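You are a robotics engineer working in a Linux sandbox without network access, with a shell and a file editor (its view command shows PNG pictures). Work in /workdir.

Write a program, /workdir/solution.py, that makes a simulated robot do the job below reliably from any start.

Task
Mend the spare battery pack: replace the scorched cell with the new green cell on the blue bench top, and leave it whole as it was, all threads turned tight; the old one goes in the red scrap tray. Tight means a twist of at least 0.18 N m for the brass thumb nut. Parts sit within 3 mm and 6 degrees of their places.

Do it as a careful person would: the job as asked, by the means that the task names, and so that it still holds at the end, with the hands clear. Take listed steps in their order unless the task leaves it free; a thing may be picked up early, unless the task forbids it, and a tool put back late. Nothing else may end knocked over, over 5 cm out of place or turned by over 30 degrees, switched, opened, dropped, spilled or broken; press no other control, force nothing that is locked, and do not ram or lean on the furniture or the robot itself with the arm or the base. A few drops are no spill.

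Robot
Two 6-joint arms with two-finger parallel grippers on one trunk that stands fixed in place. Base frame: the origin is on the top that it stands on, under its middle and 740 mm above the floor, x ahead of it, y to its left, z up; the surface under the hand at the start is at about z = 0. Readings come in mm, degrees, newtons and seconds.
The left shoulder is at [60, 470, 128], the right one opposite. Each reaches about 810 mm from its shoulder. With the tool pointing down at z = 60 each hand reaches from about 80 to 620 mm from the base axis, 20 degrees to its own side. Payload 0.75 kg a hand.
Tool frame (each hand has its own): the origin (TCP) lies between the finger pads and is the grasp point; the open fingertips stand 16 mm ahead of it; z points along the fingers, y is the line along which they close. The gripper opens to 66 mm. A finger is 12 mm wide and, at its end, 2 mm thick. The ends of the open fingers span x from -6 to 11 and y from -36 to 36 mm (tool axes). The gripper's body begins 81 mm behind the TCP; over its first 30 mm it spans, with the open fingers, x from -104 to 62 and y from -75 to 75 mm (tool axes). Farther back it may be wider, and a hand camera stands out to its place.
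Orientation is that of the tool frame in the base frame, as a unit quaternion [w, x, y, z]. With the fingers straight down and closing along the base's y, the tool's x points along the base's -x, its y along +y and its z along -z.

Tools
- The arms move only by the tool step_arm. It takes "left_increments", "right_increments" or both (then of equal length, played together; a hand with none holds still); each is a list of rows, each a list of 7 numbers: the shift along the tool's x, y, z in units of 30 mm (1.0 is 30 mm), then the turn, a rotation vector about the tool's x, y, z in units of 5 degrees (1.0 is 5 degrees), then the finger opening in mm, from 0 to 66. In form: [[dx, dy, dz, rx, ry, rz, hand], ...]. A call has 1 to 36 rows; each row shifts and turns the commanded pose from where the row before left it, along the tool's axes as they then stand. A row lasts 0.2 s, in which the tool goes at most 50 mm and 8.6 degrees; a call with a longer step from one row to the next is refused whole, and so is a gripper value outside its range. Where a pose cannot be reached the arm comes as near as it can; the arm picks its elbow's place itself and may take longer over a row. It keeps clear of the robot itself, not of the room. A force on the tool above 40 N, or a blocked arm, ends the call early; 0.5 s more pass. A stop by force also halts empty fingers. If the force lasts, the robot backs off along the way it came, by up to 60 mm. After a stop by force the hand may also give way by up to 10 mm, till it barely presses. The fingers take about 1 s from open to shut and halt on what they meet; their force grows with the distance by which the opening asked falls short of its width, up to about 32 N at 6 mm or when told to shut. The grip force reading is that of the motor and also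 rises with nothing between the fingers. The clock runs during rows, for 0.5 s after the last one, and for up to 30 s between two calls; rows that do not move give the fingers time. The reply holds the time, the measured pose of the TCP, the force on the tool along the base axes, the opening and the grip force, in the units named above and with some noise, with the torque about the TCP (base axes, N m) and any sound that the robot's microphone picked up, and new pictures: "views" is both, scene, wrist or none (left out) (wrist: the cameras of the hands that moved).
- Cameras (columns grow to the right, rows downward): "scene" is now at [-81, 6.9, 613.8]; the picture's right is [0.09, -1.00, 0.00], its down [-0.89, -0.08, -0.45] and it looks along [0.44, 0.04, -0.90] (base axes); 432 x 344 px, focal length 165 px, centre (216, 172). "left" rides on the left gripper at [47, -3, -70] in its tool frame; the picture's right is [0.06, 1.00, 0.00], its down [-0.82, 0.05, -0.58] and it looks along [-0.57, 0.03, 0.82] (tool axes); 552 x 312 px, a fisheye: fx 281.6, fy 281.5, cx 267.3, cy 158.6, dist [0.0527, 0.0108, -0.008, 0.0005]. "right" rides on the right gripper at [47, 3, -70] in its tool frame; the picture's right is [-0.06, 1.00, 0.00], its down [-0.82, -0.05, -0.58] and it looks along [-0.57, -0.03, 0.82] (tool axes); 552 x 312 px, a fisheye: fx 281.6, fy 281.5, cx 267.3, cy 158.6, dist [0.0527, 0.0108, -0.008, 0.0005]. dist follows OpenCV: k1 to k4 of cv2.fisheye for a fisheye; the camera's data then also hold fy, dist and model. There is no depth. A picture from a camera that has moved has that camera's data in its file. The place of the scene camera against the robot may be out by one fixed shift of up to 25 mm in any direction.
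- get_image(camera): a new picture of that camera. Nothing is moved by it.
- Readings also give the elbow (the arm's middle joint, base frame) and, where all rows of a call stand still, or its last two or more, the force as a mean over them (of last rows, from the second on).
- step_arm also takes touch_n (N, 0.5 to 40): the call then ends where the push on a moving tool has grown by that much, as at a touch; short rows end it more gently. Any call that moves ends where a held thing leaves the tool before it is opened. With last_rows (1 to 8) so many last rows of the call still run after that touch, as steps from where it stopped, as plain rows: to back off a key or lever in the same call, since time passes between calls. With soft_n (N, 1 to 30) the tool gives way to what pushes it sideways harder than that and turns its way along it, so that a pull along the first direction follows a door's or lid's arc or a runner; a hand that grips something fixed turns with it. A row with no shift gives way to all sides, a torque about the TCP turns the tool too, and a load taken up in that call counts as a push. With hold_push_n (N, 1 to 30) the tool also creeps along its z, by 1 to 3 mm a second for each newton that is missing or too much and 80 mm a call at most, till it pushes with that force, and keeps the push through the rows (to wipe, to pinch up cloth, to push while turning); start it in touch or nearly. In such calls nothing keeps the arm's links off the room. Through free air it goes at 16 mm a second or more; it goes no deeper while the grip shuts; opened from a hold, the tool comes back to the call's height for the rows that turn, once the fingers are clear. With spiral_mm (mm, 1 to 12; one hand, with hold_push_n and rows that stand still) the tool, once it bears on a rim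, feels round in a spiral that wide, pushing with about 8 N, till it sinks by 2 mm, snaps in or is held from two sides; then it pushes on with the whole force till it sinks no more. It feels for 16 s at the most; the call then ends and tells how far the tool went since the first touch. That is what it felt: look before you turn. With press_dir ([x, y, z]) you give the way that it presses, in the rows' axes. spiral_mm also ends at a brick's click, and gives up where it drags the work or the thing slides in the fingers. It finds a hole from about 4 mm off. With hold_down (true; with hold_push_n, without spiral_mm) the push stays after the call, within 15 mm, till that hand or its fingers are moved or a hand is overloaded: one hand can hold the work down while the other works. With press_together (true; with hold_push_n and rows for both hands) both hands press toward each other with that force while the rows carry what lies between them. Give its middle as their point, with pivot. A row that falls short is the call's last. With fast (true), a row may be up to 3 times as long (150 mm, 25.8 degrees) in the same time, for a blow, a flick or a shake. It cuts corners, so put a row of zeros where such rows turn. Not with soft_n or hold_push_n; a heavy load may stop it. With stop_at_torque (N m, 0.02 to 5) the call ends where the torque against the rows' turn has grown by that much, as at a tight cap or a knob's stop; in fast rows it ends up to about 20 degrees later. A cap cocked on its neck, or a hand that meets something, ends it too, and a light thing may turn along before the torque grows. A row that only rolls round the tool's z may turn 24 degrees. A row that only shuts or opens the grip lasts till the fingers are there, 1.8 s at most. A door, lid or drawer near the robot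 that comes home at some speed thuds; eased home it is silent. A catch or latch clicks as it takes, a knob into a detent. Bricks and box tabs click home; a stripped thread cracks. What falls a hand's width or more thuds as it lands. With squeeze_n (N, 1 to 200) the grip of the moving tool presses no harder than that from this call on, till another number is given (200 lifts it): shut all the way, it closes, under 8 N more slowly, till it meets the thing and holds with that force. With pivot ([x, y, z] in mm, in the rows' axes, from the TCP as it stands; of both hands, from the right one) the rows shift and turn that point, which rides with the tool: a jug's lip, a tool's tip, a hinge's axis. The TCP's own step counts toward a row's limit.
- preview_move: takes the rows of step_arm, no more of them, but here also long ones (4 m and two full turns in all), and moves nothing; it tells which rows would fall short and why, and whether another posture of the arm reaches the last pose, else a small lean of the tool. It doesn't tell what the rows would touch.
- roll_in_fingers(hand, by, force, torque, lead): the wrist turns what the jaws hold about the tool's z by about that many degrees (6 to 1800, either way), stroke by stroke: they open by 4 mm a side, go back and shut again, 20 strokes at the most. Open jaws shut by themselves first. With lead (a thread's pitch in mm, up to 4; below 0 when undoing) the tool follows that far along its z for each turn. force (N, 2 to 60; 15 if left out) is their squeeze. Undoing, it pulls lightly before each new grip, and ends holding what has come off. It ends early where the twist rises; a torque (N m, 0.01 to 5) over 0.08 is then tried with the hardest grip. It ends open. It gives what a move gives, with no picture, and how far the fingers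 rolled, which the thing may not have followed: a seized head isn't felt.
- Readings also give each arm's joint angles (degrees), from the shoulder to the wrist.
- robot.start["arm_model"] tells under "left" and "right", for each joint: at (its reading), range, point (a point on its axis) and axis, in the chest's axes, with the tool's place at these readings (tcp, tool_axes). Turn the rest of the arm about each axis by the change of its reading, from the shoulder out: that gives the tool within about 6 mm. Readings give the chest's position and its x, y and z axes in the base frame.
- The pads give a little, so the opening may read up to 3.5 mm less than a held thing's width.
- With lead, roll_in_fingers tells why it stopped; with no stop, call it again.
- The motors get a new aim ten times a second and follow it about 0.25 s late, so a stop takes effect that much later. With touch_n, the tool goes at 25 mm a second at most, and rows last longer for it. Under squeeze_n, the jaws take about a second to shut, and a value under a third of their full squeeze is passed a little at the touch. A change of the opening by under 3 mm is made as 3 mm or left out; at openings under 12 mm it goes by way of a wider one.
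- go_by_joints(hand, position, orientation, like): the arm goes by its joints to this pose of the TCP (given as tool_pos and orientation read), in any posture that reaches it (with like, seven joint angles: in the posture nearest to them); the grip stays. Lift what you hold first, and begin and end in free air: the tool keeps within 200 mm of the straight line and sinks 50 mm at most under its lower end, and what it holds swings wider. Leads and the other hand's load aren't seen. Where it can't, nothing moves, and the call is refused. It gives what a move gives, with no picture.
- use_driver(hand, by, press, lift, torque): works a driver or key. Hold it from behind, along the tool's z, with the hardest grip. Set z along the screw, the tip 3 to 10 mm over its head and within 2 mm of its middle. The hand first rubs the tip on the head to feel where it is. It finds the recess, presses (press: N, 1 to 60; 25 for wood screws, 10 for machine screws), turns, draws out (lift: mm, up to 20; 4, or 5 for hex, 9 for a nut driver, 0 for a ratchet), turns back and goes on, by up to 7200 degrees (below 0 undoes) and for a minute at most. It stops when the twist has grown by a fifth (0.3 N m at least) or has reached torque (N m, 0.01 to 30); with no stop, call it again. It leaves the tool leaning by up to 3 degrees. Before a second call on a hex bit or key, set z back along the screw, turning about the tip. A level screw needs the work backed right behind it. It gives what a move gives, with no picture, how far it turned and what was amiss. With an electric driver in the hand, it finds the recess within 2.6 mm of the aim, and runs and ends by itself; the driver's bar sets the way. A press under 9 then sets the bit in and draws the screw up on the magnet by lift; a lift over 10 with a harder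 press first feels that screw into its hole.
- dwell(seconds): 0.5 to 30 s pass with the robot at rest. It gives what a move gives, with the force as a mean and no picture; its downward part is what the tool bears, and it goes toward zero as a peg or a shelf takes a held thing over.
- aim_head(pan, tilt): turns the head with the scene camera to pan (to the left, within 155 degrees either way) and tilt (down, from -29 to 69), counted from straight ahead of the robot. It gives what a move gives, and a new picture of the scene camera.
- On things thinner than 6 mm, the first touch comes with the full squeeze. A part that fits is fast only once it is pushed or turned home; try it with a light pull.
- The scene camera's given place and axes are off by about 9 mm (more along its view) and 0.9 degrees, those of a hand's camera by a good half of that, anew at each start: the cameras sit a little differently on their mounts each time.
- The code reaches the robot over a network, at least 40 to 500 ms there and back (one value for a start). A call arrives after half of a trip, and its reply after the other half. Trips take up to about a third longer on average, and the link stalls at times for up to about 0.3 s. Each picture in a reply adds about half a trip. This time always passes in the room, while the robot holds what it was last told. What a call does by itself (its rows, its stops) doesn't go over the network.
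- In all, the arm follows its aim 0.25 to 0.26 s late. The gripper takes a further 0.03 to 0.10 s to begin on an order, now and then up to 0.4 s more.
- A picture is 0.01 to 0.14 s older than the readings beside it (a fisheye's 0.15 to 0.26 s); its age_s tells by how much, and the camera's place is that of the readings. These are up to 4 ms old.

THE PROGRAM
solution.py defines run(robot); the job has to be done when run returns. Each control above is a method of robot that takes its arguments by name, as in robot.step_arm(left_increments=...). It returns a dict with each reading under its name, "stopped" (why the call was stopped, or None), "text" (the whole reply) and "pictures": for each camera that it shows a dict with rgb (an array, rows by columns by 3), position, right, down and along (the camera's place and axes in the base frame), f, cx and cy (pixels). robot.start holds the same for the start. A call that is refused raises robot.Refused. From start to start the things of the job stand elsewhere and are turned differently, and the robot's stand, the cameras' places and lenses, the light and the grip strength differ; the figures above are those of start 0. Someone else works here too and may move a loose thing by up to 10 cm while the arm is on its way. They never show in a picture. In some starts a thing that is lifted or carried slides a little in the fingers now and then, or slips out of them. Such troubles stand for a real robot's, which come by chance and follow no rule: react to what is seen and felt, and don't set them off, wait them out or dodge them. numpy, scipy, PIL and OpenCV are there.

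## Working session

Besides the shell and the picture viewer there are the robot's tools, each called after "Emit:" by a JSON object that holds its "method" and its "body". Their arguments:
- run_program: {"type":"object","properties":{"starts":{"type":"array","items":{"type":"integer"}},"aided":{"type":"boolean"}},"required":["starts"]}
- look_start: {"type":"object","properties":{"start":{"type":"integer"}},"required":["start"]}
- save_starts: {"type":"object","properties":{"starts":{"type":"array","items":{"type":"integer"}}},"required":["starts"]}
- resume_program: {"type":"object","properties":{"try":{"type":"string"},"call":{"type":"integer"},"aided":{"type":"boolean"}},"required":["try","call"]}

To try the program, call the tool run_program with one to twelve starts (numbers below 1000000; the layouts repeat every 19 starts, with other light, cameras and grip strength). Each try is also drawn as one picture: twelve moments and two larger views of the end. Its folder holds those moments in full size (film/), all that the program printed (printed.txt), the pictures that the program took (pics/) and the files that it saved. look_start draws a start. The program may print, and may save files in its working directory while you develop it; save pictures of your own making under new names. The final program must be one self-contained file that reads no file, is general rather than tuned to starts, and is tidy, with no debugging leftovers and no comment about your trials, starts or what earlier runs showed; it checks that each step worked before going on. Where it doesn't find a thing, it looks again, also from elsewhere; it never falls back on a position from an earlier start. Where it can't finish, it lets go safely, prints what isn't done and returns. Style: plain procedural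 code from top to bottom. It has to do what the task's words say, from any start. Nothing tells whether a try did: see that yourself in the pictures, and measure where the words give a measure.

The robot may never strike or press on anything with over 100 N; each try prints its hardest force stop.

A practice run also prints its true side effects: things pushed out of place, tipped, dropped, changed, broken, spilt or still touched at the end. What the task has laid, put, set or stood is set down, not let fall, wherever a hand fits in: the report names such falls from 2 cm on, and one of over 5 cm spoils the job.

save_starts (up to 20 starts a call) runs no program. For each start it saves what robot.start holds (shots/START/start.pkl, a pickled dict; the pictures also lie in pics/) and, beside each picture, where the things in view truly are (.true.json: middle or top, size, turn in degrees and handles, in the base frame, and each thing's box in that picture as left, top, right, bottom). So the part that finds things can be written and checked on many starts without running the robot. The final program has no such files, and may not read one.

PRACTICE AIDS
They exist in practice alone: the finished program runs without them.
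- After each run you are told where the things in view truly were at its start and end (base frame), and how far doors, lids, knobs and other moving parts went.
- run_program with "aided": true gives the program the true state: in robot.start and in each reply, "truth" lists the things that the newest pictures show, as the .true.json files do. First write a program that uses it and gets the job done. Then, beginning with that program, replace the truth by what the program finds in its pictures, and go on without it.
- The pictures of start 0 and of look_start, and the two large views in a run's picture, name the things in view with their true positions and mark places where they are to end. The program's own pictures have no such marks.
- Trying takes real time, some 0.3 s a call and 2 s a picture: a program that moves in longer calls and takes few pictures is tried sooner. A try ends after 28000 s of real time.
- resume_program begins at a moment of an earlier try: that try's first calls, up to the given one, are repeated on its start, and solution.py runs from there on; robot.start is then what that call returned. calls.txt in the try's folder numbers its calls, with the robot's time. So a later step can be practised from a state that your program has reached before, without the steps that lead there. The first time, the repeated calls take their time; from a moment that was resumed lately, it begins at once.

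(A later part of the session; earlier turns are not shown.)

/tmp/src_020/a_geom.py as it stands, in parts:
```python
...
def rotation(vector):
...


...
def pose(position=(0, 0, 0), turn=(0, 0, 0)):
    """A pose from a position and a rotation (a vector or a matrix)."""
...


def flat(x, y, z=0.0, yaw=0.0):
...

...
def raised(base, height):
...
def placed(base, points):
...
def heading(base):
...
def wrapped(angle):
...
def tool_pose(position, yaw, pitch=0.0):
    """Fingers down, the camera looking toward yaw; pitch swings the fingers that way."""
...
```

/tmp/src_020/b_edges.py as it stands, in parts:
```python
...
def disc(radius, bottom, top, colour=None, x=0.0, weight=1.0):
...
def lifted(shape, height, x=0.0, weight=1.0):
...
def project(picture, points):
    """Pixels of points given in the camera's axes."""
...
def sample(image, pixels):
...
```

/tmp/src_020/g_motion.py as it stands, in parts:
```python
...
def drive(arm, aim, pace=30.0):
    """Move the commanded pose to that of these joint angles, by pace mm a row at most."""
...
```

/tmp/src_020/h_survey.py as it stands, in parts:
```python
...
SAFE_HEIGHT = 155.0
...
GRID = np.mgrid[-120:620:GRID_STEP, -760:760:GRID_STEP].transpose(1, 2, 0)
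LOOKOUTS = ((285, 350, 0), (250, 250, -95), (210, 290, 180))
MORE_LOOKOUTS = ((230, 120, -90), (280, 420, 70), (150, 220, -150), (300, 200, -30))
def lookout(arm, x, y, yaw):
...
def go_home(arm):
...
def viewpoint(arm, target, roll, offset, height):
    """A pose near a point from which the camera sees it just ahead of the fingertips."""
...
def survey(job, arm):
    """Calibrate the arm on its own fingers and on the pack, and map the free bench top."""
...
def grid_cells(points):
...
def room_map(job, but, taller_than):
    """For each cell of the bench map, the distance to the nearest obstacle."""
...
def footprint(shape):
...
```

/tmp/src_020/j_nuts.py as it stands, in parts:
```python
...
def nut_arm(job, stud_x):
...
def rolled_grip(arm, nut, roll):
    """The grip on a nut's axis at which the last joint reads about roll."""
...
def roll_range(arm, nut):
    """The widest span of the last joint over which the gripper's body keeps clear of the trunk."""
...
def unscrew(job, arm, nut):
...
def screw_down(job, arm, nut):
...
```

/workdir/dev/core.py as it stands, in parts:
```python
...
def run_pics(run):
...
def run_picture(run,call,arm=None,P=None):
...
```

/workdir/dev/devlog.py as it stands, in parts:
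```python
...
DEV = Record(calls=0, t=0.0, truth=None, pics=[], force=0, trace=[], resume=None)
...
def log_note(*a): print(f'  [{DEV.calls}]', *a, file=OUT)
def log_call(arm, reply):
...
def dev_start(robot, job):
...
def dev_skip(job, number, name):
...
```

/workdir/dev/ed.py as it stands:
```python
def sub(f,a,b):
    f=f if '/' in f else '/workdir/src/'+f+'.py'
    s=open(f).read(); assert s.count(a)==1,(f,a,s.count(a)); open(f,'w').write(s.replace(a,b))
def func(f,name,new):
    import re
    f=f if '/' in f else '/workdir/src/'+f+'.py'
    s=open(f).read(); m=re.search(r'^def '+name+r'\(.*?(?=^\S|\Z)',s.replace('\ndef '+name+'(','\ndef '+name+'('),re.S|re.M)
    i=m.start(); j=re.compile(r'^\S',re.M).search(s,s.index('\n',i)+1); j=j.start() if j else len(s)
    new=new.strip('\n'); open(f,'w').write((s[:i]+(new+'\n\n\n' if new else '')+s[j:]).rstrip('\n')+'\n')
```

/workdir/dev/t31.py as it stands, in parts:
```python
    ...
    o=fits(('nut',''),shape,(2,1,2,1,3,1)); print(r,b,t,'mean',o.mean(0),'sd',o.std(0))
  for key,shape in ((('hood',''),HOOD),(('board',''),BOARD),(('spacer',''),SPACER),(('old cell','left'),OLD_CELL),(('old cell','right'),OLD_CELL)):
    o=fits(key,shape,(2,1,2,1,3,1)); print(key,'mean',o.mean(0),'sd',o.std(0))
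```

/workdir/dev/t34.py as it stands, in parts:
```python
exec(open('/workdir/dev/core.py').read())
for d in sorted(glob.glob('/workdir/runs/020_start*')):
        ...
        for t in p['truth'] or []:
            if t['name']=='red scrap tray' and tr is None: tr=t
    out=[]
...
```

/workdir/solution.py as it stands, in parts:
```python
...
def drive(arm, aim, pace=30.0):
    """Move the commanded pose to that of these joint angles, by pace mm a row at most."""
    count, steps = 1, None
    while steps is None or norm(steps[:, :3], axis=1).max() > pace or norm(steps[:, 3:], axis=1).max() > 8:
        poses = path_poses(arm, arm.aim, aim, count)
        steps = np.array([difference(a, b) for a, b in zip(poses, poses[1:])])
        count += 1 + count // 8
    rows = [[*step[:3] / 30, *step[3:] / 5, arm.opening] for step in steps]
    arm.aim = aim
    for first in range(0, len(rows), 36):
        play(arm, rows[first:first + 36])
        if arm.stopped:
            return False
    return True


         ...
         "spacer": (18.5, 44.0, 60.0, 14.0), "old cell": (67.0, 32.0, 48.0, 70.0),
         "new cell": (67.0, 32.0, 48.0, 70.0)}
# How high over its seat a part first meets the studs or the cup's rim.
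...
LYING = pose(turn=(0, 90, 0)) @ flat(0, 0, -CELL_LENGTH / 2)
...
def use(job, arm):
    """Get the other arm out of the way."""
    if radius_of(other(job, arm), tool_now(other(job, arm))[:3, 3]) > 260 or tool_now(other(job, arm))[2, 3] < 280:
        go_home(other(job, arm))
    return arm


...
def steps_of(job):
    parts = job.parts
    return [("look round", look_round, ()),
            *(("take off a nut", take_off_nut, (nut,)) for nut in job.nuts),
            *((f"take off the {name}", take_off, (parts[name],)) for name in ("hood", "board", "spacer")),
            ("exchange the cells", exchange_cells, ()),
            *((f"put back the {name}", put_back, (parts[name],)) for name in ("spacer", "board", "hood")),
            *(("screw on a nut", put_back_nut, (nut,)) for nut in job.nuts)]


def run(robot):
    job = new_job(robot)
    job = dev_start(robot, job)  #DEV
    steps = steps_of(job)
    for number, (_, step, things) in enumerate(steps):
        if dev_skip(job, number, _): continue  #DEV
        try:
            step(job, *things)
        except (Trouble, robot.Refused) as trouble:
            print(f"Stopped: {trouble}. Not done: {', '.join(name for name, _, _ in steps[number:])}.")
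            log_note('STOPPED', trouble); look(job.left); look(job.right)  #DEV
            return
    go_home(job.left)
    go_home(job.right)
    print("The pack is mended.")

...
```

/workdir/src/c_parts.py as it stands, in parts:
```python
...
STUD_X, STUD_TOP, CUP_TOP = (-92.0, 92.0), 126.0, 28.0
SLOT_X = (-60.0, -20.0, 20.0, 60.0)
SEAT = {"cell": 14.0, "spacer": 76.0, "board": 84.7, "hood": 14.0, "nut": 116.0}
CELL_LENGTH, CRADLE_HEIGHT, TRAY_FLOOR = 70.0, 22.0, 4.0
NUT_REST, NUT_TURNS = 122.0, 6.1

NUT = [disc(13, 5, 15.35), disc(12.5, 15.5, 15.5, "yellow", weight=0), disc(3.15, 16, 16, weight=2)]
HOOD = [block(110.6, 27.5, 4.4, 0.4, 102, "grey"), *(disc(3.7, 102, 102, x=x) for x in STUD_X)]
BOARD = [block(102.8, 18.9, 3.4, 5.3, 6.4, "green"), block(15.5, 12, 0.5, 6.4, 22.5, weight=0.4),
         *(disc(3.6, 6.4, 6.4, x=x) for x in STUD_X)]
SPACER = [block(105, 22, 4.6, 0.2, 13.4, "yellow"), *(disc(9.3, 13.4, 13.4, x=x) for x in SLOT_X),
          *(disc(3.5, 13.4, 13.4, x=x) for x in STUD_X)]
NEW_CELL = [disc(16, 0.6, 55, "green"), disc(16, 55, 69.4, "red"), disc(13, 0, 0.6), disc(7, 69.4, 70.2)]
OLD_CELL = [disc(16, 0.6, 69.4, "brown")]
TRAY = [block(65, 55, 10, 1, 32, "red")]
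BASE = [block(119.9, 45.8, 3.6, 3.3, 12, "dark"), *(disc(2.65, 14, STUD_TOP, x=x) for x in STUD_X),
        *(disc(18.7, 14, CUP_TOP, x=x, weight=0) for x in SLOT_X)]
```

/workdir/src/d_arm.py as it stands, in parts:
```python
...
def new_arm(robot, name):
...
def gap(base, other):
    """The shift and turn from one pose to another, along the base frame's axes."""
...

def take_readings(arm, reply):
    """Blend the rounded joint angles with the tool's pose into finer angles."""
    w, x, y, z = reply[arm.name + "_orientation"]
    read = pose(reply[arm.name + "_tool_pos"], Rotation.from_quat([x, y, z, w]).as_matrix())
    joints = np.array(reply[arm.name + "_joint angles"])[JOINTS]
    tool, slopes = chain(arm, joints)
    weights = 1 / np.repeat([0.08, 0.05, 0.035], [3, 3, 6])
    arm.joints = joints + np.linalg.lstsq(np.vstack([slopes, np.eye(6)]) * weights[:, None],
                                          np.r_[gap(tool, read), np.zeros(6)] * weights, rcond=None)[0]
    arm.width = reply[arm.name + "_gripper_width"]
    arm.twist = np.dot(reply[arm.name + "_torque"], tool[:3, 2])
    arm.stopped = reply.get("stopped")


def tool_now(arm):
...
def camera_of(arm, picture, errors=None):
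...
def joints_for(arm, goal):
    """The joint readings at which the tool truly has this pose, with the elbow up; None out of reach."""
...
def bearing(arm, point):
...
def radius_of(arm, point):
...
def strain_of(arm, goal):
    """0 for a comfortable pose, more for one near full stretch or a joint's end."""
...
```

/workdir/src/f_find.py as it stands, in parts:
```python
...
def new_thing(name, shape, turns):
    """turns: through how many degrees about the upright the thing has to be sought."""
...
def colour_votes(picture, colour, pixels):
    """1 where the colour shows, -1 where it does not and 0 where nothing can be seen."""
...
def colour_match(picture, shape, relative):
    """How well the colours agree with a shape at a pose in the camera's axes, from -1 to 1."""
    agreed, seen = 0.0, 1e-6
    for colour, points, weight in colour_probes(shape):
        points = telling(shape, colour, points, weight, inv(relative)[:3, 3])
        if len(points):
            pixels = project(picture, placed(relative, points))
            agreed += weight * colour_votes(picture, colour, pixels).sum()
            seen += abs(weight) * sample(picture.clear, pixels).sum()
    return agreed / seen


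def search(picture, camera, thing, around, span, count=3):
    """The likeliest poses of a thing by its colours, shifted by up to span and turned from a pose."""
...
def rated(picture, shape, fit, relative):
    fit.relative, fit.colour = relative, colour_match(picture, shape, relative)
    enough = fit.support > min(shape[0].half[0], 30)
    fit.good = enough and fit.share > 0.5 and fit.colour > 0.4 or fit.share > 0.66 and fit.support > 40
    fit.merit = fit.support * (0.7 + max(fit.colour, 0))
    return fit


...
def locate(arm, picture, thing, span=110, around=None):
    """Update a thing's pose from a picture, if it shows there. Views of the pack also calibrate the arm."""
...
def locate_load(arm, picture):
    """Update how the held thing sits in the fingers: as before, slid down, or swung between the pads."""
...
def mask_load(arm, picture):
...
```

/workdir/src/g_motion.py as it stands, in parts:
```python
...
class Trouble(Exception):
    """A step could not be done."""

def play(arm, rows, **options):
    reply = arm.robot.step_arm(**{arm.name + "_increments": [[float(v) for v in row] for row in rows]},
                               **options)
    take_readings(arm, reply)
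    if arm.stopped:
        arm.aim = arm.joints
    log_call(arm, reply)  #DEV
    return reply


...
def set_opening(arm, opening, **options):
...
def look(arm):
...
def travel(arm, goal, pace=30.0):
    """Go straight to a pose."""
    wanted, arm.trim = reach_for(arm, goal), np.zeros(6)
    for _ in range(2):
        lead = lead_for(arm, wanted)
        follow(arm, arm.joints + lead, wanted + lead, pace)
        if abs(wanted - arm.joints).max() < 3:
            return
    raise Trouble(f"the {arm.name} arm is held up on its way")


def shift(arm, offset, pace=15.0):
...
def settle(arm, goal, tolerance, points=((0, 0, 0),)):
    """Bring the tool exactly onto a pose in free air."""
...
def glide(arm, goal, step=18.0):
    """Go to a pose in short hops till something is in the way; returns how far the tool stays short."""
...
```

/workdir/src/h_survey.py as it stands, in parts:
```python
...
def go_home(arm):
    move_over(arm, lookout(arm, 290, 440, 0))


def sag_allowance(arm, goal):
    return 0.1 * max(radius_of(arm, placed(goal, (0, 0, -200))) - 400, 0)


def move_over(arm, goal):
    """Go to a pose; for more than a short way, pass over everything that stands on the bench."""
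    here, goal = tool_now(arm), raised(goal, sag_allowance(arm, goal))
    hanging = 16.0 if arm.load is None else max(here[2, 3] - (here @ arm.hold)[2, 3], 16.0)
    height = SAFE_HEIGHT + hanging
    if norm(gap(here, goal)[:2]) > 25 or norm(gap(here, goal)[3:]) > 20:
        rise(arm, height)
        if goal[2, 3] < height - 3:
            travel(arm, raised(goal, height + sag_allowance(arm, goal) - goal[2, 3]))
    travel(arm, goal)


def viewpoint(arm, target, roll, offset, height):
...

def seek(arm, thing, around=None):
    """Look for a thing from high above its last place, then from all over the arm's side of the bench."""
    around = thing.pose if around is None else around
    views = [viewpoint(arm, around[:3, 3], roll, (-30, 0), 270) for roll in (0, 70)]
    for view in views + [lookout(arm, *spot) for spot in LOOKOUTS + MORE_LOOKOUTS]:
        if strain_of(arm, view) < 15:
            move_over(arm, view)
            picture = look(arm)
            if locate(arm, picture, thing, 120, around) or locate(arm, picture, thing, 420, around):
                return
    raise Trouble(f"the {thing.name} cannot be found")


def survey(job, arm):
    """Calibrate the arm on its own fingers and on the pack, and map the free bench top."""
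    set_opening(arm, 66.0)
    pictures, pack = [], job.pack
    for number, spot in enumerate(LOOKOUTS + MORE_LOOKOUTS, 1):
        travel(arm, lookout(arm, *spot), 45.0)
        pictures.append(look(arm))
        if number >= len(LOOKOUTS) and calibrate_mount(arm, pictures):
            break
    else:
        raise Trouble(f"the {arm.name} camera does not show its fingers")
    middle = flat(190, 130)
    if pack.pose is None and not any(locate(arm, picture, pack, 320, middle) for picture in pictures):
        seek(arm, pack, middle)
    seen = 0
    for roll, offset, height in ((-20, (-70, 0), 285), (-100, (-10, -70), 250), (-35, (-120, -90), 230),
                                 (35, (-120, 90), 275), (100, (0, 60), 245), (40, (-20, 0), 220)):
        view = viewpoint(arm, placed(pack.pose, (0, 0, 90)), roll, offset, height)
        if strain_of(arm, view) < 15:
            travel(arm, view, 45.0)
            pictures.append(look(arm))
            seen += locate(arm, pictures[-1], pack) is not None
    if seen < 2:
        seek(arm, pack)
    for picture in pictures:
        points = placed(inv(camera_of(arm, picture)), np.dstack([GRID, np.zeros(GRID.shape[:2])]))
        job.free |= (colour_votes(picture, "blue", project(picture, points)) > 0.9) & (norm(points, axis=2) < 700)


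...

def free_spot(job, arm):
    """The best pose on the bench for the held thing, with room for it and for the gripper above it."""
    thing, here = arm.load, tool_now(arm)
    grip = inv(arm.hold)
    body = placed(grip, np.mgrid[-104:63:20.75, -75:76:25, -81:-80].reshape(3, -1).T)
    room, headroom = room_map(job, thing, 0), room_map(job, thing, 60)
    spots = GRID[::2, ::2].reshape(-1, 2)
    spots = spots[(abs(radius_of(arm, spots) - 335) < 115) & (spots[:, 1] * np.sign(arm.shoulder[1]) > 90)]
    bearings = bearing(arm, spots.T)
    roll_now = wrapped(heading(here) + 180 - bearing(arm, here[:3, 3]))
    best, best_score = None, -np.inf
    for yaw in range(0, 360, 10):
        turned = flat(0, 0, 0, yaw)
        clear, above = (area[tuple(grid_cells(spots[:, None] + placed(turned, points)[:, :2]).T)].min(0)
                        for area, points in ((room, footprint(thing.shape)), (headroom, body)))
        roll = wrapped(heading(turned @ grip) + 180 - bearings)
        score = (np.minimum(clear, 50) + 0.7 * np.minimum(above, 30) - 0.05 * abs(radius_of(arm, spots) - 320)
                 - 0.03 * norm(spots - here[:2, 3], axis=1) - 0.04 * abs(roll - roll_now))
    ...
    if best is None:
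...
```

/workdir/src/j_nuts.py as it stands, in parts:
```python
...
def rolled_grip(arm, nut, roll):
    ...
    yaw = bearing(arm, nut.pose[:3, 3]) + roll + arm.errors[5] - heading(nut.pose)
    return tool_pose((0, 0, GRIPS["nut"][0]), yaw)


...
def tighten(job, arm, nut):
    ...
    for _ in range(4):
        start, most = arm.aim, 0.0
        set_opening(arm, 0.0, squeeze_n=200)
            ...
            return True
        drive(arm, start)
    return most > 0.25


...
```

```bash
cd /workdir && python3 - <<'E'
import sys; sys.path.insert(0,'/workdir/dev')
from ed import *
sub('f_find','min(shape[0].half[0], 30)','np.clip(shape[0].half[0], 18, 30)')
func('h_survey','sag_allowance','')
func('h_survey','move_over','''
def move_over(arm, goal):
    """Go to a pose; for more than a short way, pass over everything that stands on the bench."""
    here = tool_now(arm)
    height = SAFE_HEIGHT + max(0 if arm.load is None else here[2, 3] - (here @ arm.hold)[2, 3], 16)
    if norm(gap(here, goal)[:2]) > 25 or norm(gap(here, goal)[3:]) > 20:
        if here[2, 3] < height - 3:
            shift(arm, (0, 0, height - here[2, 3]), 20.0)
        if goal[2, 3] < height - 3:
            travel(arm, raised(goal, height - goal[2, 3]))
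    travel(arm, goal)
''')
func('h_survey','seek','''
def seek(arm, thing, around=None):
    """Look for a thing from above its last place, then all over the arm's side; a second view must agree."""
    around = thing.pose if around is None else around
    views = [viewpoint(arm, around[:3, 3], roll, (-30, 0), 270) for roll in (0, 70)]
    for view in views + [lookout(arm, *spot) for spot in LOOKOUTS + MORE_LOOKOUTS]:
        if strain_of(arm, view) > 15:
            continue
        move_over(arm, view)
        picture = look_past_load(arm)
        if locate(arm, picture, thing, 120, around) or locate(arm, picture, thing, 420, around):
            move_over(arm, viewpoint(arm, thing.pose[:3, 3], -30, (-30, 20), 240))
            if locate(arm, look_past_load(arm), thing, 40):
                return
    raise Trouble(f"the {thing.name} cannot be found")
''')
sub('h_survey','''    seen = 0
''','')
sub('h_survey','''            seen += locate(arm, pictures[-1], pack) is not None
    if seen < 2:
        seek(arm, pack)
''','''            locate(arm, pictures[-1], pack)
''')
func('h_survey','free_spot','''
def free_spot(job, arm, rest):
    """The best pose on the bench for the held thing, with room for it and for the gripper above it."""
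    thing, here = arm.load, tool_now(arm)
    grip = rest @ inv(arm.hold)
    body = placed(grip, np.mgrid[-104:63:20.75, -75:76:25, -81:-80].reshape(3, -1).T)
    room, headroom = room_map(job, thing, 0), room_map(job, thing, 60)
    spots = GRID[::2, ::2].reshape(-1, 2)
    from_trunk = norm(spots - np.clip(spots, (-200, 0), (0, 0)), axis=1)
    spots = spots[(abs(radius_of(arm, spots) - 335) < 115) & (spots[:, 1] * np.sign(arm.shoulder[1]) > 90)
                  & (from_trunk > 195)]
    bearings = bearing(arm, spots.T)
    roll_now = wrapped(heading(here) + 180 - bearing(arm, here[:3, 3]))
    best, best_score = None, -np.inf
    for yaw in range(0, 360, 10):
        turned = flat(0, 0, 0, yaw)
        clear, above = (area[tuple(grid_cells(spots[:, None] + placed(turned, points)[:, :2]).T)].min(0)
                        for area, points in ((room, placed(rest, footprint(thing.shape))), (headroom, body)))
        roll = wrapped(heading(turned @ grip) + 180 - bearings)
        score = (np.minimum(clear, 50) + 0.7 * np.minimum(above, 30) - 0.05 * abs(radius_of(arm, spots) - 320)
                 - 0.03 * norm(spots - here[:2, 3], axis=1) - 0.04 * abs(roll - roll_now))
        score[(clear < 24) | (above <= 0) | (abs(roll) > 150)] = -np.inf
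        if score.max() > best_score:
            best, best_score = flat(*spots[score.argmax()], 0, yaw), score.max()
    if best is None:
        raise Trouble(f"the bench has no room for the {thing.name}")
    return best @ rest
''')
E
cat > src/i_handle.py <<'E'

# ------------------------------------------------------------------ handling parts

# For each kind of thing: the tool's height over its foot, its width, the opening to leave it with, its top.
GRIPS = {"nut": (20.0, 26.0, 42.0, 16.0), "hood": (95.0, 55.0, 66.0, 102.0), "board": (26.5, 24.0, 42.0, 23.0),
         "spacer": (18.5, 44.0, 60.0, 14.0), "old cell": (65.0, 32.0, 46.0, 70.0),
         "new cell": (65.0, 32.0, 46.0, 70.0)}
# How high over its seat a part first meets the studs or the cup's rim.
ENTRIES = {"nut": 4.0, "hood": 13.0, "board": 36.5, "spacer": 42.0, "new cell": 14.0}
# Shifts (along, across) and turns with which a part that does not go in is tried again.
FEELS = ((0, 0, 0), (0, 0, 0), (1.1, 0, 0), (-1.1, 0, 0), (0, 0, 0), (0, 1.1, 0), (0, -1.1, 0), (0, 0, 0.7),
         (0, 0, 0), (0, 0, -0.7), (1.4, 1.4, 0), (-1.4, -1.4, 0), (1.4, -1.4, 0), (-1.4, 1.4, 0), (2.3, 0, 0),
         (-2.3, 0, 0), (0, 2.3, 0), (0, -2.3, 0))


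class Dropped(Trouble):
    """The thing is not in the fingers."""


def dress_pack(job):
    """Give the pack the shape that it has with the parts now on it."""
    inner = [disc(16, CUP_TOP, 83.4, x=x, weight=0.2) for k, x in enumerate(SLOT_X) if k != job.empty_slot]
    shape = BASE + inner
    for name in ("spacer", "board", "hood"):
        part = job.parts[name]
        if part.spot is not None:
            shape = (BASE if name == "hood" else shape) + lifted(part.shape, SEAT[name], weight=0.25)
    for nut in job.nuts:
        if nut.spot is not None:
            shape = shape + lifted(NUT, nut.spot[2, 3], nut.spot[0, 3], weight=0.5)
    job.pack.shape = shape
    job.left.tracking = job.right.tracking = False


def key_points(thing):
    return np.array([(x, 0, 8) for x in STUD_X] if thing.turns == 180 else [(0, 0, 0)], float)


def top_grip(name, yaw, pitch):
    """The tool's pose in a thing's axes when it holds it from above."""
    return tool_pose((0, 0, GRIPS[name][0]), yaw, pitch) @ pose((-2.5, 0, 0))


def best_grip(arm, name, place, lift):
    """The grip along a thing's length that the arm reaches best, there and lifted."""
    grips = [top_grip(name, yaw, pitch) for yaw in (0, 180) for pitch in ((10, 18) if name == "hood" else (0, 10, 18))]

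    def cost(grip):
        goal = place @ grip
        strain = strain_of(arm, goal) + strain_of(arm, raised(goal, lift))
        return strain + (0.05 * abs(joints_for(arm, goal)[5]) if strain < 1000 else 0) + 30 * abs(grip[2, 0])

    return min(grips, key=cost)


def refresh(job, arm, thing, picture):
    """Update a thing's pose from a picture, by way of the pack if it sits there."""
    if thing.spot is None:
        return locate(arm, picture, thing)
    found = locate(arm, picture, job.pack)
    thing.pose = job.pack.pose @ thing.spot
    return found


def approach(job, arm, thing, grip, clearance):
    """Bring the open hand round a thing, looking at it anew on the way. grip() is its pose in the thing's axes."""
    for _ in range(6):
        if thing.spot is not None:
            thing.pose = job.pack.pose @ thing.spot
        goal = thing.pose @ grip()
        move_over(arm, raised(goal, clearance + 45))
        if not refresh(job, arm, thing, look(arm)):
            seek(arm, thing if thing.spot is None else job.pack)
            continue
        if norm(gap(goal, thing.pose @ grip())[:3]) > 20:
            continue
        for _ in range(3):
            goal = thing.pose @ grip()
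            settle(arm, raised(goal, clearance), 1.5)
            if not refresh(job, arm, thing, look(arm)):
                break
            miss = norm(gap(goal, thing.pose @ grip())[:3])
            if miss < 2.5 and glide(arm, thing.pose @ grip()) < 3:
                settle(arm, thing.pose @ grip(), 0.8)
                return
            if not 2.5 <= miss <= 10:
                break
        shift(arm, (0, 0, 40))
    raise Trouble(f"the hand does not get round the {thing.name}")


def holds(arm, name):
    return -4.5 < arm.width - GRIPS[name][1] < 2.0


def close_on(arm, thing):
    opening = arm.opening
    set_opening(arm, 0.0, squeeze_n=200)
    if not holds(arm, thing.name):
        set_opening(arm, opening)
        return False
    arm.load, arm.hold = thing, inv(tool_now(arm)) @ thing.pose
    return True


def look_past_load(arm):
    """Take a picture, see from it how a held thing sits, and mask that out."""
    picture = look(arm)
    if arm.load is None:
        return picture
    if not holds(arm, arm.load.name):
        thing, arm.load = arm.load, None
        thing.pose = tool_now(arm) @ arm.hold
        raise Dropped(f"the {thing.name} slipped out of the {arm.name} hand", arm, thing)
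    locate_load(arm, picture)
    mask_load(arm, picture)
    return picture


def release(arm):
    """Let go of the load where it is and rise clear of it."""
    thing, arm.load = arm.load, None
    thing.pose = tool_now(arm) @ arm.hold
    height, _, opening, top = GRIPS[thing.name]
    set_opening(arm, opening)
    shift(arm, (0, 0, top - height + 70))


def pick(job, arm, thing, grip):
    """Take a standing thing up and lift it clear."""
    height, _, opening, top = GRIPS[thing.name]
    set_opening(arm, max(opening, 56.0))
    for _ in range(3):
        approach(job, arm, thing, grip, top - height + 26)
        if close_on(arm, thing):
            lift_off(job, arm)
            return
        shift(arm, (0, 0, 40))
    raise Trouble(f"the {thing.name} cannot be gripped")


def lift_off(job, arm):
    thing = arm.load
    look_past_load(arm)
    on_pack, thing.spot = thing.spot is not None, None
    if on_pack and "cell" in thing.name:
        job.empty_slot = job.slot
    if on_pack:
        dress_pack(job)
    shift(arm, (0, 0, STUD_TOP + 22 - thing.pose[2, 3] if on_pack else 30), 12.0)
    look_past_load(arm)


def set_down(arm, place):
    """Lower the load onto a place and let go; False, with the load still held, if something is in the way."""
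    move_over(arm, raised(place @ inv(arm.hold), 32))
    look_past_load(arm)
    if glide(arm, raised(place @ inv(arm.hold), -1.0), 12.0) > 7:
        shift(arm, (0, 0, 30))
        return False
    release(arm)
    return True


def park(job, arm):
    """Set the load down on a free piece of the bench."""
    thing = arm.load
    rest = np.eye(4) if abs(arm.hold[2, 2]) > 0.7 else flat(0, 0, 16) @ LYING
    for _ in range(3):
        place = free_spot(job, arm, rest)
        if set_down(arm, place):
            thing.roll = wrapped(heading(tool_now(arm)) + 180 - bearing(arm, place[:3, 3]))
            if not locate(arm, look(arm), thing):
                seek(arm, thing)
            return
        job.free &= norm(GRID - place[:2, 3], axis=2) > 60
    raise Trouble(f"the {thing.name} cannot be set down")


def sight_pack(job, arm, spot, height):
    """With the load in hand, find the pack afresh from over the place where the load goes."""
    for attempt in range(6):
        goal = raised(job.pack.pose @ spot @ inv(arm.hold), height)
        views = [goal @ pose((-22, 0, 0))]
        if arm.load.turns == 180:
            views = [pose(goal[:3, 3], rotation((0, 0, roll)) @ goal[:3, :3]) @ pose((15, 0, 0)) for roll in (65, -65)]
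            views.sort(key=lambda view: strain_of(arm, view) - norm(placed(view, (-104, 0, 0))[:2]).clip(0, 150))
        before = job.pack.pose
        move_over(arm, raised(views[attempt % len(views)], 10 * attempt))
        if locate(arm, look_past_load(arm), job.pack) and norm(gap(before, job.pack.pose)[:2]) < 15:
            return
    raise Trouble(f"the pack does not show beside the {arm.load.name}")


def lagging(arm, place):
    """How far the held thing, by a fresh picture, stays above a pose at its higher end."""
    look_past_load(arm)
    points = key_points(arm.load)
    log_note('lag', (placed(tool_now(arm) @ arm.hold, points) - placed(place, points)).ravel())  #DEV
    return (placed(tool_now(arm) @ arm.hold, points) - placed(place, points))[:, 2].max()


def insert(job, arm, spot):
    """Lower the held part onto its seat in the pack, feeling for the way in, and let go."""
    thing = arm.load
    entry, over = ENTRIES[thing.name], STUD_TOP + 10 - spot[2, 3]

    def tool_at(height):
        return raised(place @ inv(arm.hold), height)

    for number, (along, across, yaw) in enumerate(FEELS):
        if number % 4 == 0:
            sight_pack(job, arm, spot, over + 16)
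        place = job.pack.pose @ spot @ flat(along, across, 0, yaw)
        if number % 4 == 0:
            travel(arm, tool_at(over + 6))
            look_past_load(arm)
        points = placed(arm.hold, key_points(thing))
        if (tool_now(arm) @ arm.hold)[2, 3] > spot[2, 3] + entry + 30:
            settle(arm, tool_at(over - 4), 1.2, points)
            glide(arm, tool_at(entry + 8), 22.0)
            look_past_load(arm)
        settle(arm, tool_at(entry + 3), 0.55, points)
        glide(arm, tool_at(max(entry - 5, -1)))
        if lagging(arm, raised(place, max(entry - 5, 0))) < 2.4:
            if entry > 5:
                glide(arm, tool_at(-1))
            if entry < 5 or lagging(arm, place) < 2.0:
                release(arm)
                thing.spot = spot
                return
        log_note('blocked', number)  #DEV
        low = (tool_now(arm) @ arm.hold)[2, 3] - spot[2, 3]
        shift(arm, (0, 0, over + 10 - low if number % 4 == 3 or low > entry + 8 else entry + 8 - low), 10.0)
        look_past_load(arm)
    raise Trouble(f"the {thing.name} does not go onto its seat")


def sits_right(job, arm, thing):
    """Does a picture show the part on its seat?"""
    dress_pack(job)
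    for _ in range(2):
        picture = look(arm)
        if refresh(job, arm, thing, picture):
            seat = thing.pose
            if locate(arm, picture, thing, 0):
                offsets = placed(thing.pose, key_points(thing)) - placed(seat, key_points(thing))
                log_note('sits', thing.name, offsets.ravel())  #DEV
                if abs(offsets).max() < 2.8:
                    return True
        move_over(arm, viewpoint(arm, thing.pose[:3, 3], 40, (-30, 0), 230))
    return False
E
cat > src/k_cells.py <<'E'

# ------------------------------------------------------------------ the cells
# A cell's z points along it, to the end that is up in the pack.

HANDOVER = pose((200, 30, 200), (-45, 0, 0)) @ flat(0, 0, -CELL_LENGTH / 2, 90)
SIDE_GRIP = tool_pose((-4, 0, 19), 0, 90)


def read_slots(job):
    """Find the scorched cell's slot and, from its neighbours, whether the red end belongs up there."""
    arm, pack = job.left, job.pack
    ring = np.array([placed(flat(0, 0, 83.6, yaw), (10.5, 0, 0)) for yaw in range(0, 360, 12)])
    votes = {colour: np.zeros(4) for colour in ("red", "dark", "seen")}
    for roll, offset in ((0, (-20, 0)), (60, (-20, 0)), (-60, (-40, 0)), (110, (0, 0)), (-110, (0, 0))):
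        view = viewpoint(arm, placed(pack.pose, (0, 0, 80)), roll, offset, 235)
        if strain_of(arm, view) > 15:
            continue
        move_over(arm, view)
        picture = look(arm)
        if not locate(arm, picture, pack):
            continue
        for k, x in enumerate(SLOT_X):
            pixels = project(picture, placed(inv(camera_of(arm, picture)) @ pack.pose, ring + (x, 0, 0)))
            red = colour_votes(picture, "red", pixels) > 0.5
            dull = sample(picture.rgb, pixels).max(2) < 0.6 * np.median(picture.rgb[picture.colours["blue"], 1])
            clear = sample(picture.clear, pixels) > 0.99
            votes["red"][k] += (red & ~dull).sum()
            votes["dark"][k] += (dull & clear).sum()
            votes["seen"][k] += clear.sum()
        log_note('slots', votes)  #DEV
        if votes["seen"].min() >= 20:
            dark, red = votes["dark"] / votes["seen"], votes["red"] / votes["seen"]
            slot = int(dark.argmax())
            same = np.array([(k - slot) % 2 == 0 for k in range(4) if k != slot])
            says_up = (np.delete(red, slot) > 0.4) == same
            if dark[slot] > 0.6 and np.delete(dark, slot).max() < 0.4 and len(set(says_up)) == 1:
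                return slot, bool(says_up[0])
    raise Trouble("the scorched cell cannot be told from the others")


def respin(arm, grip):
    """A cell is round: count its turn about its own axis so that the hand has this grip on it."""
    arm.hold = arm.hold @ flat(0, 0, 0, -heading(grip @ arm.hold))


def pick_lying(job, arm, cell):
    """Take a lying cell by its side, as low as the cradle's rails allow."""
    set_opening(arm, 46.0)
    for lift in (5, 7, 9):
        approach(job, arm, cell, lambda: flat(-lift, 0) @ SIDE_GRIP, 38)
        if close_on(arm, cell):
            lift_off(job, arm)
            return
        shift(arm, (0, 0, 50))
    raise Trouble(f"the {cell.name} cannot be gripped")


def hand_over(job, giver, taker):
    """Pass the cell between the hands over the middle of the bench."""
    cell = giver.load
    grips = {"left": flat(0, 0, 0, 90 - heading(job.cell_grip)) @ job.cell_grip, "right": SIDE_GRIP}
    grip = grips[taker.name]
    respin(giver, grips[giver.name])
    set_opening(taker, 58.0)
    move_over(taker, HANDOVER @ grip @ pose((0, 0, -130)))
    move_over(giver, HANDOVER @ inv(giver.hold))
    for standoff in (70, 95, 55, 110, 80):
        look_past_load(giver)
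        seen = Record(**{**vars(cell), "pose": tool_now(giver) @ giver.hold, "turns": 0,
                         "doubt": np.array([8, 8, 5, 2, 2, 2])})
        travel(taker, seen.pose @ grip @ pose((0, 0, -standoff)))
        if not locate(taker, look(taker), seen, 40):
            continue
        goal = seen.pose @ grip
        settle(taker, goal @ pose((0, 0, -36)), 1.5)
        if not locate(taker, look(taker), seen, 0) or norm(gap(goal, seen.pose @ grip)[:3]) > 6:
            continue
        cell.pose = seen.pose
        if glide(taker, cell.pose @ grip) < 3 and close_on(taker, cell):
            giver.load = None
            set_opening(giver, 58.0)
            shift(giver, -110 * tool_now(giver)[:3, 2], 25.0)
            look_past_load(taker)
            go_home(giver)
            return
        shift(taker, -45 * tool_now(taker)[:3, 2])
    raise Trouble(f"the {taker.name} hand does not get hold of the {cell.name}")


def tray_place(arm, tray):
    """The held cell's pose on the tray's floor that the arm reaches best, leaning the hand if it must."""
    def cost(option):
        goal = place_for(*option) @ inv(arm.hold)
        strain = strain_of(arm, goal) + strain_of(arm, raised(goal, SAFE_HEIGHT))
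        return strain + 0.5 * abs(option[1]) + (0.05 * abs(joints_for(arm, goal)[5]) if strain < 1000 else 0)

    def place_for(yaw, lean):
        return tray.pose @ flat(0, 0, TRAY_FLOOR + 16 + 0.2 * abs(lean), yaw) @ LYING @ flat(0, 0, 0, lean)

    return place_for(*min(((yaw, lean) for yaw in range(0, 360, 30) for lean in (0, -14, 14, -28, 28)), key=cost))


def lay_in_tray(job, arm):
    cell, tray = arm.load, job.tray
    for _ in range(5):
        before, place = tray.pose, tray_place(arm, tray)
        move_over(arm, raised(place @ inv(arm.hold), 80))
        if not locate(arm, look_past_load(arm), tray):
            seek(arm, tray)
        elif norm(gap(before, tray.pose)[:2]) < 15 and set_down(arm, flat(*gap(before, tray.pose)[:2]) @ place):
            break
    else:
        raise Trouble("the old cell cannot be laid in the scrap tray")
    shift(arm, (0, 0, 30))
    picture = look(arm)
    if locate(arm, picture, tray, 40) and locate(arm, picture, cell, 40):
        middle = placed(inv(tray.pose) @ cell.pose, (0, 0, CELL_LENGTH / 2))
        log_note('in tray', middle)  #DEV
        if (abs(middle) > (*TRAY[0].half, 35)).any():
            raise Dropped("the old cell is not in the scrap tray", arm, cell)


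def find_scorched_cell(job):
    job.slot, red_up = read_slots(job)
    job.old.spot = flat(SLOT_X[job.slot], 0, SEAT["cell"])
    job.cell_grip = best_grip(job.left, "old cell", job.pack.pose @ job.old.spot, SAFE_HEIGHT - SEAT["cell"])
    if not red_up:
        job.new.shape = [Record(**{**vars(b), "bottom": CELL_LENGTH - b.top, "top": CELL_LENGTH - b.bottom})
                         for b in NEW_CELL]
    seek(use(job, job.right), job.tray, flat(250, -200))


def scrap_old_cell(job):
    if job.old.spot is None:
        pick_lying(job, use(job, job.right), job.old)
    else:
        pick(job, use(job, job.left), job.old, lambda: job.cell_grip)
        hand_over(job, job.left, job.right)
    lay_in_tray(job, job.right)


def fit_new_cell(job):
    if job.new.pose is None:
        seek(job.right, job.new, flat(200, -150, CRADLE_HEIGHT) @ LYING)
    pick_lying(job, use(job, job.right), job.new)
    hand_over(job, job.right, job.left)
    respin(job.left, job.cell_grip)
    insert(job, job.left, flat(SLOT_X[job.slot], 0, SEAT["cell"]))
    job.empty_slot = None
    if not sits_right(job, job.left, job.new):
        log_note('! the new cell does not sit right')  #DEV
        pass
E
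cat > src/l_run.py <<'E'

# ------------------------------------------------------------------ the job

def new_job(robot):
    job = Record(left=new_arm(robot, "left"), right=new_arm(robot, "right"), pack=new_thing("pack", BASE, 180),
                 old=new_thing("old cell", OLD_CELL, 360), new=new_thing("new cell", NEW_CELL, 360),
                 tray=new_thing("scrap tray", TRAY, 180), free=np.zeros(GRID.shape[:2], bool),
                 slot=None, empty_slot=None)
    job.pack.doubt = np.array([8, 8, 0.3, 0.15, 0.15, 4])
    job.parts = {name: new_thing(name, shape, 180)
                 for name, shape in (("spacer", SPACER), ("board", BOARD), ("hood", HOOD))}
    job.nuts = [new_thing("nut", NUT, 0) for _ in STUD_X]
    for name, part in job.parts.items():
        part.spot = flat(0, 0, SEAT[name])
    for nut, x in zip(job.nuts, STUD_X):
        nut.spot, nut.stud_x, nut.roll = flat(x, 0, SEAT["nut"]), x, 0.0
    dress_pack(job)
    return job


def use(job, arm):
    """Get the other arm out of the way."""
    other = job.right if arm is job.left else job.left
    if radius_of(other, tool_now(other)[:3, 3]) > 260 or tool_now(other)[2, 3] < 280:
        go_home(other)
    return arm


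def look_round(job):
    go_home(job.right)
    survey(job, job.left)
    go_home(job.left)
    survey(job, job.right)
    for thing in [*job.parts.values(), *job.nuts]:
        thing.pose = job.pack.pose @ thing.spot


def take_off_nut(job, nut):
    if nut.spot is not None:
        arm = nut.arm = use(job, nut_arm(job, nut.stud_x))
        unscrew(job, arm, nut)
        low, high = roll_range(arm, nut)
        pick(job, arm, nut, lambda: rolled_grip(arm, nut, np.clip(0, low, high)) @ pose((-2, 0, 0)))
        park(job, arm)


def take_off(job, part):
    if part.spot is not None:
        arm = use(job, job.left)
        part.grip = best_grip(arm, part.name, job.pack.pose @ part.spot, SAFE_HEIGHT - SEAT[part.name])
        pick(job, arm, part, lambda: part.grip)
        park(job, arm)


def put_back(job, part):
    arm = use(job, job.left)
    pick(job, arm, part, lambda: part.grip)
    insert(job, arm, flat(0, 0, SEAT[part.name]))
    if not sits_right(job, arm, part):
        log_note('! does not sit right', part.name)  #DEV
        pass


def put_back_nut(job, nut):
    arm = use(job, nut.arm)
    pick(job, arm, nut, lambda: rolled_grip(arm, nut, nut.roll) @ pose((-2, 0, 0)))
    spot = flat(nut.stud_x, 0, NUT_REST)
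    nut.pose = job.pack.pose @ spot
    low, high = roll_range(arm, nut)
    respin(arm, rolled_grip(arm, nut, np.clip(0, low, high)))
    insert(job, arm, spot)
    dress_pack(job)
    screw_down(job, arm, nut)


def steps_of(job):
    parts = job.parts
    return [("look round", look_round, ()),
            *(("take off a nut", take_off_nut, (nut,)) for nut in job.nuts),
            *((f"take off the {name}", take_off, (parts[name],)) for name in ("hood", "board", "spacer")),
            ("find the scorched cell and the tray", find_scorched_cell, ()),
            ("scrap the old cell", scrap_old_cell, ()),
            ("fit the new cell", fit_new_cell, ()),
            *((f"put back the {name}", put_back, (parts[name],)) for name in ("spacer", "board", "hood")),
            *(("screw on a nut", put_back_nut, (nut,)) for nut in job.nuts)]


def find_dropped(job, arm, thing):
    set_opening(arm, 66.0)
    around = flat(*thing.pose[:2, 3], 0, heading(thing.pose))
    if "cell" in thing.name:
        arm, around = use(job, job.right), raised(around, 16) @ LYING
    thing.pose = None
    seek(arm, thing, around)


def persist(job, step, things):
    """Do a step; after a slip, find what fell and take the step up again."""
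    for _ in range(3):
        try:
            return step(job, *things)
        except Dropped as drop:
            print(f"{drop.args[0]}.")
            log_note('! DROP', drop.args[0])  #DEV
            find_dropped(job, *drop.args[1:])
    raise Trouble("things keep slipping")


def let_go(job):
    """Set down whatever is held and draw the hands back."""
    for arm in (job.left, job.right):
        try:
            if arm.load is not None:
                park(job, use(job, arm))
            set_opening(arm, 66.0)
            go_home(arm)
        except (Trouble, arm.robot.Refused) as trouble:
            print(f"The {arm.name} hand is not clear: {trouble.args[0]}.")


def run(robot):
    job = new_job(robot)
    job = dev_start(robot, job)  #DEV
    steps = steps_of(job)
    for number, (_, step, things) in enumerate(steps):
        if dev_skip(job, number, _): continue  #DEV
        try:
            persist(job, step, things)
        except (Trouble, robot.Refused) as trouble:
            print(f"Stopped: {trouble.args[0]}. Not done: {', '.join(name for name, _, _ in steps[number:])}.")
            log_note('STOPPED', trouble.args[0], traceback.format_exc()[-900:]); look(job.left); look(job.right)  #DEV
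            break
    else:
        print("The pack is mended.")
    let_go(job)
E
python3 - <<'E'
import sys; sys.path.insert(0,'/workdir/dev')
from ed import *
sub('c_parts','NUT_REST, NUT_TURNS = 122.0, 6.1','NUT_REST = 122.0\nLYING = pose(turn=(0, 90, 0)) @ flat(0, 0, -CELL_LENGTH / 2)')
sub('j_nuts','start, most = arm.aim, 0.0','start, most = tool_now(arm), 0.0')
sub('j_nuts','        drive(arm, start)','        travel(arm, start)')
E
grep -h slots runs/020_start*/log.txt | sed 's/  */ /g; s/array//g' | cut -c1-130; grep -n "drive(\|check_load\|rise(" src/*.py
```

```text
 [252] slots {'red': ([ 0., 0., 0., 30.]), 'dark': ([ 0., 30., 14., 0.]), 'seen': ([30., 30., 30., 30.])}
 [254] slots {'red': ([ 0., 0., 0., 60.]), 'dark': ([ 0., 60., 17., 0.]), 'seen': ([37., 60., 60., 60.])}
 [252] slots {'red': ([ 0., 0., 0., 30.]), 'dark': ([ 0., 30., 0., 0.]), 'seen': ([26., 30., 30., 30.])}
 [250] slots {'red': ([ 0., 0., 0., 30.]), 'dark': ([ 0., 30., 0., 0.]), 'seen': ([30., 30., 30., 30.])}
 [287] slots {'red': ([ 0., 0., 0., 30.]), 'dark': ([ 0., 30., 0., 0.]), 'seen': ([26., 30., 30., 30.])}
 [356] slots {'red': ([ 0., 0., 0., 30.]), 'dark': ([ 0., 30., 9., 0.]), 'seen': ([30., 30., 30., 30.])}
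 [253] slots {'red': ([30., 0., 0., 0.]), 'dark': ([ 0., 0., 30., 0.]), 'seen': ([30., 30., 30., 30.])}
 [283] slots {'red': ([ 0., 0., 0., 30.]), 'dark': ([ 0., 30., 10., 0.]), 'seen': ([30., 30., 30., 30.])}
 [248] slots {'red': ([ 0., 0., 0., 30.]), 'dark': ([ 0., 30., 0., 0.]), 'seen': ([26., 30., 30., 30.])}
 [258] slots {'red': ([ 0., 0., 0., 30.]), 'dark': ([ 0., 30., 0., 0.]), 'seen': ([20., 30., 30., 30.])}
 [260] slots {'red': ([30., 0., 0., 0.]), 'dark': ([ 0., 0., 30., 14.]), 'seen': ([30., 30., 30., 30.])}
 [262] slots {'red': ([60., 0., 0., 0.]), 'dark': ([ 0., 0., 60., 14.]), 'seen': ([60., 60., 60., 60.])}
 [280] slots {'red': ([30., 0., 0., 0.]), 'dark': ([ 0., 0., 30., 0.]), 'seen': ([30., 30., 30., 30.])}
```

```bash
cd /workdir && python3 - <<'E'
import sys; sys.path.insert(0,'/workdir/dev')
from ed import *
sub('g_motion','''def play(arm, rows, **options):
    reply = arm.robot.step_arm(**{arm.name + "_increments": [[float(v) for v in row] for row in rows]},
                               **options)
    take_readings(arm, reply)
    if arm.stopped:
        arm.aim = arm.joints
    log_call(arm, reply)  #DEV
    return reply
''','''class Dropped(Trouble):
    """A thing has left the fingers; the arguments are a message, the arm and the thing."""


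def holds(arm, name):
    return -4.5 < arm.width - GRIPS[name].width < 2.0


def heed(arm, reply):
    """Take in a reply, and notice a stop or a lost load."""
    take_readings(arm, reply)
    if arm.stopped:
        arm.aim = arm.joints
    log_call(arm, reply)  #DEV
    if arm.load is not None and not holds(arm, arm.load.name):
        thing, arm.load = arm.load, None
        thing.pose = tool_now(arm) @ arm.hold
        raise Dropped(f"the {thing.name} slipped out of the {arm.name} hand", arm, thing)
    return reply


def play(arm, rows, **options):
    rows = [[float(value) for value in row] for row in rows]
    return heed(arm, arm.robot.step_arm(**{arm.name + "_increments": rows}, **options))
''')
sub('g_motion','''        return
    take_readings(arm, reply)
    arm.aim = arm.joints if arm.stopped else aim
    log_call(arm, reply)  #DEV
''','''    else:
        arm.aim = aim
        heed(arm, reply)
''')
sub('g_motion','''            return
    raise Trouble(f"the {arm.name} arm is held up on its way")''','''            return
        if "force" in (arm.stopped or ""):
            break
    raise Trouble(f"the {arm.name} arm is held up on its way")''')
s=open('/workdir/src/i_handle.py').read()
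i=s.index('# For each kind of thing'); j=s.index('# Shifts (along')
open('/workdir/src/i_handle.py','w').write(s[:i]+s[j:])
open('/workdir/src/c_parts.py','a').write('''
# How each is held from above: the tool's height over its foot, its width, the opening that frees it, its top,
# and how high over its seat it first meets the studs or the cup's rim.
GRIPS = {name: Record(height=height, width=width, opening=opening, top=top, entry=entry)
         for name, height, width, opening, top, entry in (("nut", 20, 26, 42, 16, 4),
                                                          ("hood", 95, 55, 66, 102, 13),
                                                          ("board", 26.5, 24, 42, 23, 36.5),
                                                          ("spacer", 18.5, 44, 60, 14, 42),
                                                          ("old cell", 65, 32, 46, 70, 14),
                                                          ("new cell", 65, 32, 46, 70, 14))}
''')
sub('i_handle','''class Dropped(Trouble):
    """The thing is not in the fingers."""


''','')
func('i_handle','holds','')
sub('i_handle','GRIPS[name][0]','GRIPS[name].height')
func('i_handle','look_past_load','''
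def look_past_load(arm):
    """Take a picture, see from it how a held thing sits, and mask that out."""
    picture = look(arm)
    if arm.load is not None:
        locate_load(arm, picture)
        mask_load(arm, picture)
    return picture


def respin(arm, grip):
    """Count a round load's turn about its own axis so that the hand has this grip on it."""
    arm.hold = arm.hold @ flat(0, 0, 0, -heading(grip @ arm.hold))
''')
func('k_cells','respin','')
sub('i_handle','''    height, _, opening, top = GRIPS[thing.name]
    set_opening(arm, opening)
    shift(arm, (0, 0, top - height + 70))''','''    kind = GRIPS[thing.name]
    set_opening(arm, kind.opening)
    shift(arm, (0, 0, kind.top - kind.height + 70))''')
sub('i_handle','''    height, _, opening, top = GRIPS[thing.name]
    set_opening(arm, max(opening, 56.0))''','''    kind = GRIPS[thing.name]
    set_opening(arm, max(kind.opening, 56))''')
sub('i_handle','top - height + 26','kind.top - kind.height + 26')
func('i_handle','insert','''
def lower_in(arm, place):
    """One try at lowering the load all the way onto a pose; False where it is held up."""
    def tool_at(height):
        return raised(place @ inv(arm.hold), height)

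    entry, points = GRIPS[arm.load.name].entry, placed(arm.hold, key_points(arm.load))
    if (tool_now(arm) @ arm.hold)[2, 3] > place[2, 3] + entry + 30:
        settle(arm, tool_at(STUD_TOP + 6 - place[2, 3]), 1.2, points)
        if glide(arm, tool_at(entry + 8), 22.0) > 3:
            return False
        look_past_load(arm)
    settle(arm, tool_at(entry + 3), 0.55, points)
    for height in (entry - 5, 0) if entry > 5 else (0,):
        glide(arm, tool_at(height - 1))
        if lagging(arm, raised(place, height)) > 2.2:
            return False
    return True


def insert(job, arm, spot):
    """Put the held part onto its seat in the pack, feeling for the way in, and let go."""
    thing = arm.load
    entry, over = GRIPS[thing.name].entry, STUD_TOP + 16 - spot[2, 3]
    for number, (along, across, yaw) in enumerate(FEELS):
        if number % 4 == 0:
            sight_pack(job, arm, spot, over + 10)
            travel(arm, raised(job.pack.pose @ spot @ inv(arm.hold), over))
            look_past_load(arm)
        if lower_in(arm, job.pack.pose @ spot @ flat(along, across, 0, yaw)):
            release(arm)
            thing.spot = spot
            return
        log_note('blocked', number)  #DEV
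        low = (tool_now(arm) @ arm.hold)[2, 3] - spot[2, 3]
        shift(arm, (0, 0, over - low if number % 4 == 3 or low > entry + 8 else entry + 8 - low), 10.0)
        look_past_load(arm)
    raise Trouble(f"the {thing.name} does not go onto its seat")
''')
sub('j_nuts','GRIPS["nut"][0]','GRIPS["nut"].height')
E
python3 - <<'E'
exec(open('/workdir/dev/core.py').read())
ring = np.array([placed(flat(0, 0, 83.6, yaw), (10.5, 0, 0)) for yaw in range(0, 360, 12)])
import re
for d in sorted(glob.glob('/workdir/runs/020_start*')):
    run=d.split('/')[-1]; P=run_pics(run)
    for l in open(d+'/log.txt'):
        if 'slots' in l:
            c=int(re.search(r'\[(\d+)\]',l)[1]); arm,pic=run_picture(run,c,P=P); rel=P[c]['fits'][0][2]
            ref=np.median(pic.rgb[pic.colours['blue'],1]); o=[]
            for x in SLOT_X:
                px=project(pic,placed(rel,ring+(x,0,0))); v=sample(pic.rgb,px).max(2)[:,0]/ref; ok=sample(pic.clear,px)[:,0]>0.99
                o.append(np.percentile(v[ok],(10,50,90)).round(2) if ok.sum() else None)
            print(run[4:],c,*o)
E
```

```text
start0 252 [0.79 0.84 0.9 ] [0.36 0.38 0.4 ] [0.58 0.76 0.91] [1.3  1.35 1.4 ]
start0 254 [0.95 0.99 1.02] [0.32 0.34 0.37] [0.75 0.88 1.2 ] [1.24 1.26 1.29]
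start1 252 [1.02 1.06 1.19] [0.38 0.4  0.41] [0.98 1.01 1.04] [1.27 1.3  1.32]
start10 250 [1.03 1.13 1.26] [0.35 0.36 0.38] [0.87 0.96 1.08] [1.25 1.27 1.28]
start11 287 [1.07 1.32 1.52] [0.32 0.33 0.34] [0.87 0.9  0.92] [1.17 1.21 1.23]
start12 356 [1.05 1.14 1.27] [0.35 0.39 0.42] [0.66 0.98 1.28] [1.12 1.19 1.29]
start2 253 [1.16 1.2  1.28] [1.29 1.34 1.4 ] [0.34 0.36 0.38] [0.81 0.87 0.9 ]
start5 283 [0.93 0.96 1.03] [0.29 0.31 0.32] [0.64 0.84 1.  ] [1.1  1.15 1.19]
start6 248 [1.09 1.15 1.31] [0.39 0.4  0.41] [1.03 1.08 1.16] [1.29 1.3  1.3 ]
start7 258 [1.22 1.29 1.53] [0.35 0.36 0.37] [0.94 0.98 1.02] [1.27 1.29 1.31]
start8 260 [1.19 1.26 1.31] [0.88 1.11 1.29] [0.36 0.37 0.39] [0.72 0.76 0.89]
start8 262 [1.38 1.41 1.43] [1.21 1.43 1.45] [0.35 0.38 0.41] [0.93 0.95 0.98]
start9 280 [1.28 1.36 1.45] [1.03 1.27 1.63] [0.32 0.35 0.38] [0.86 0.92 1.  ]
```

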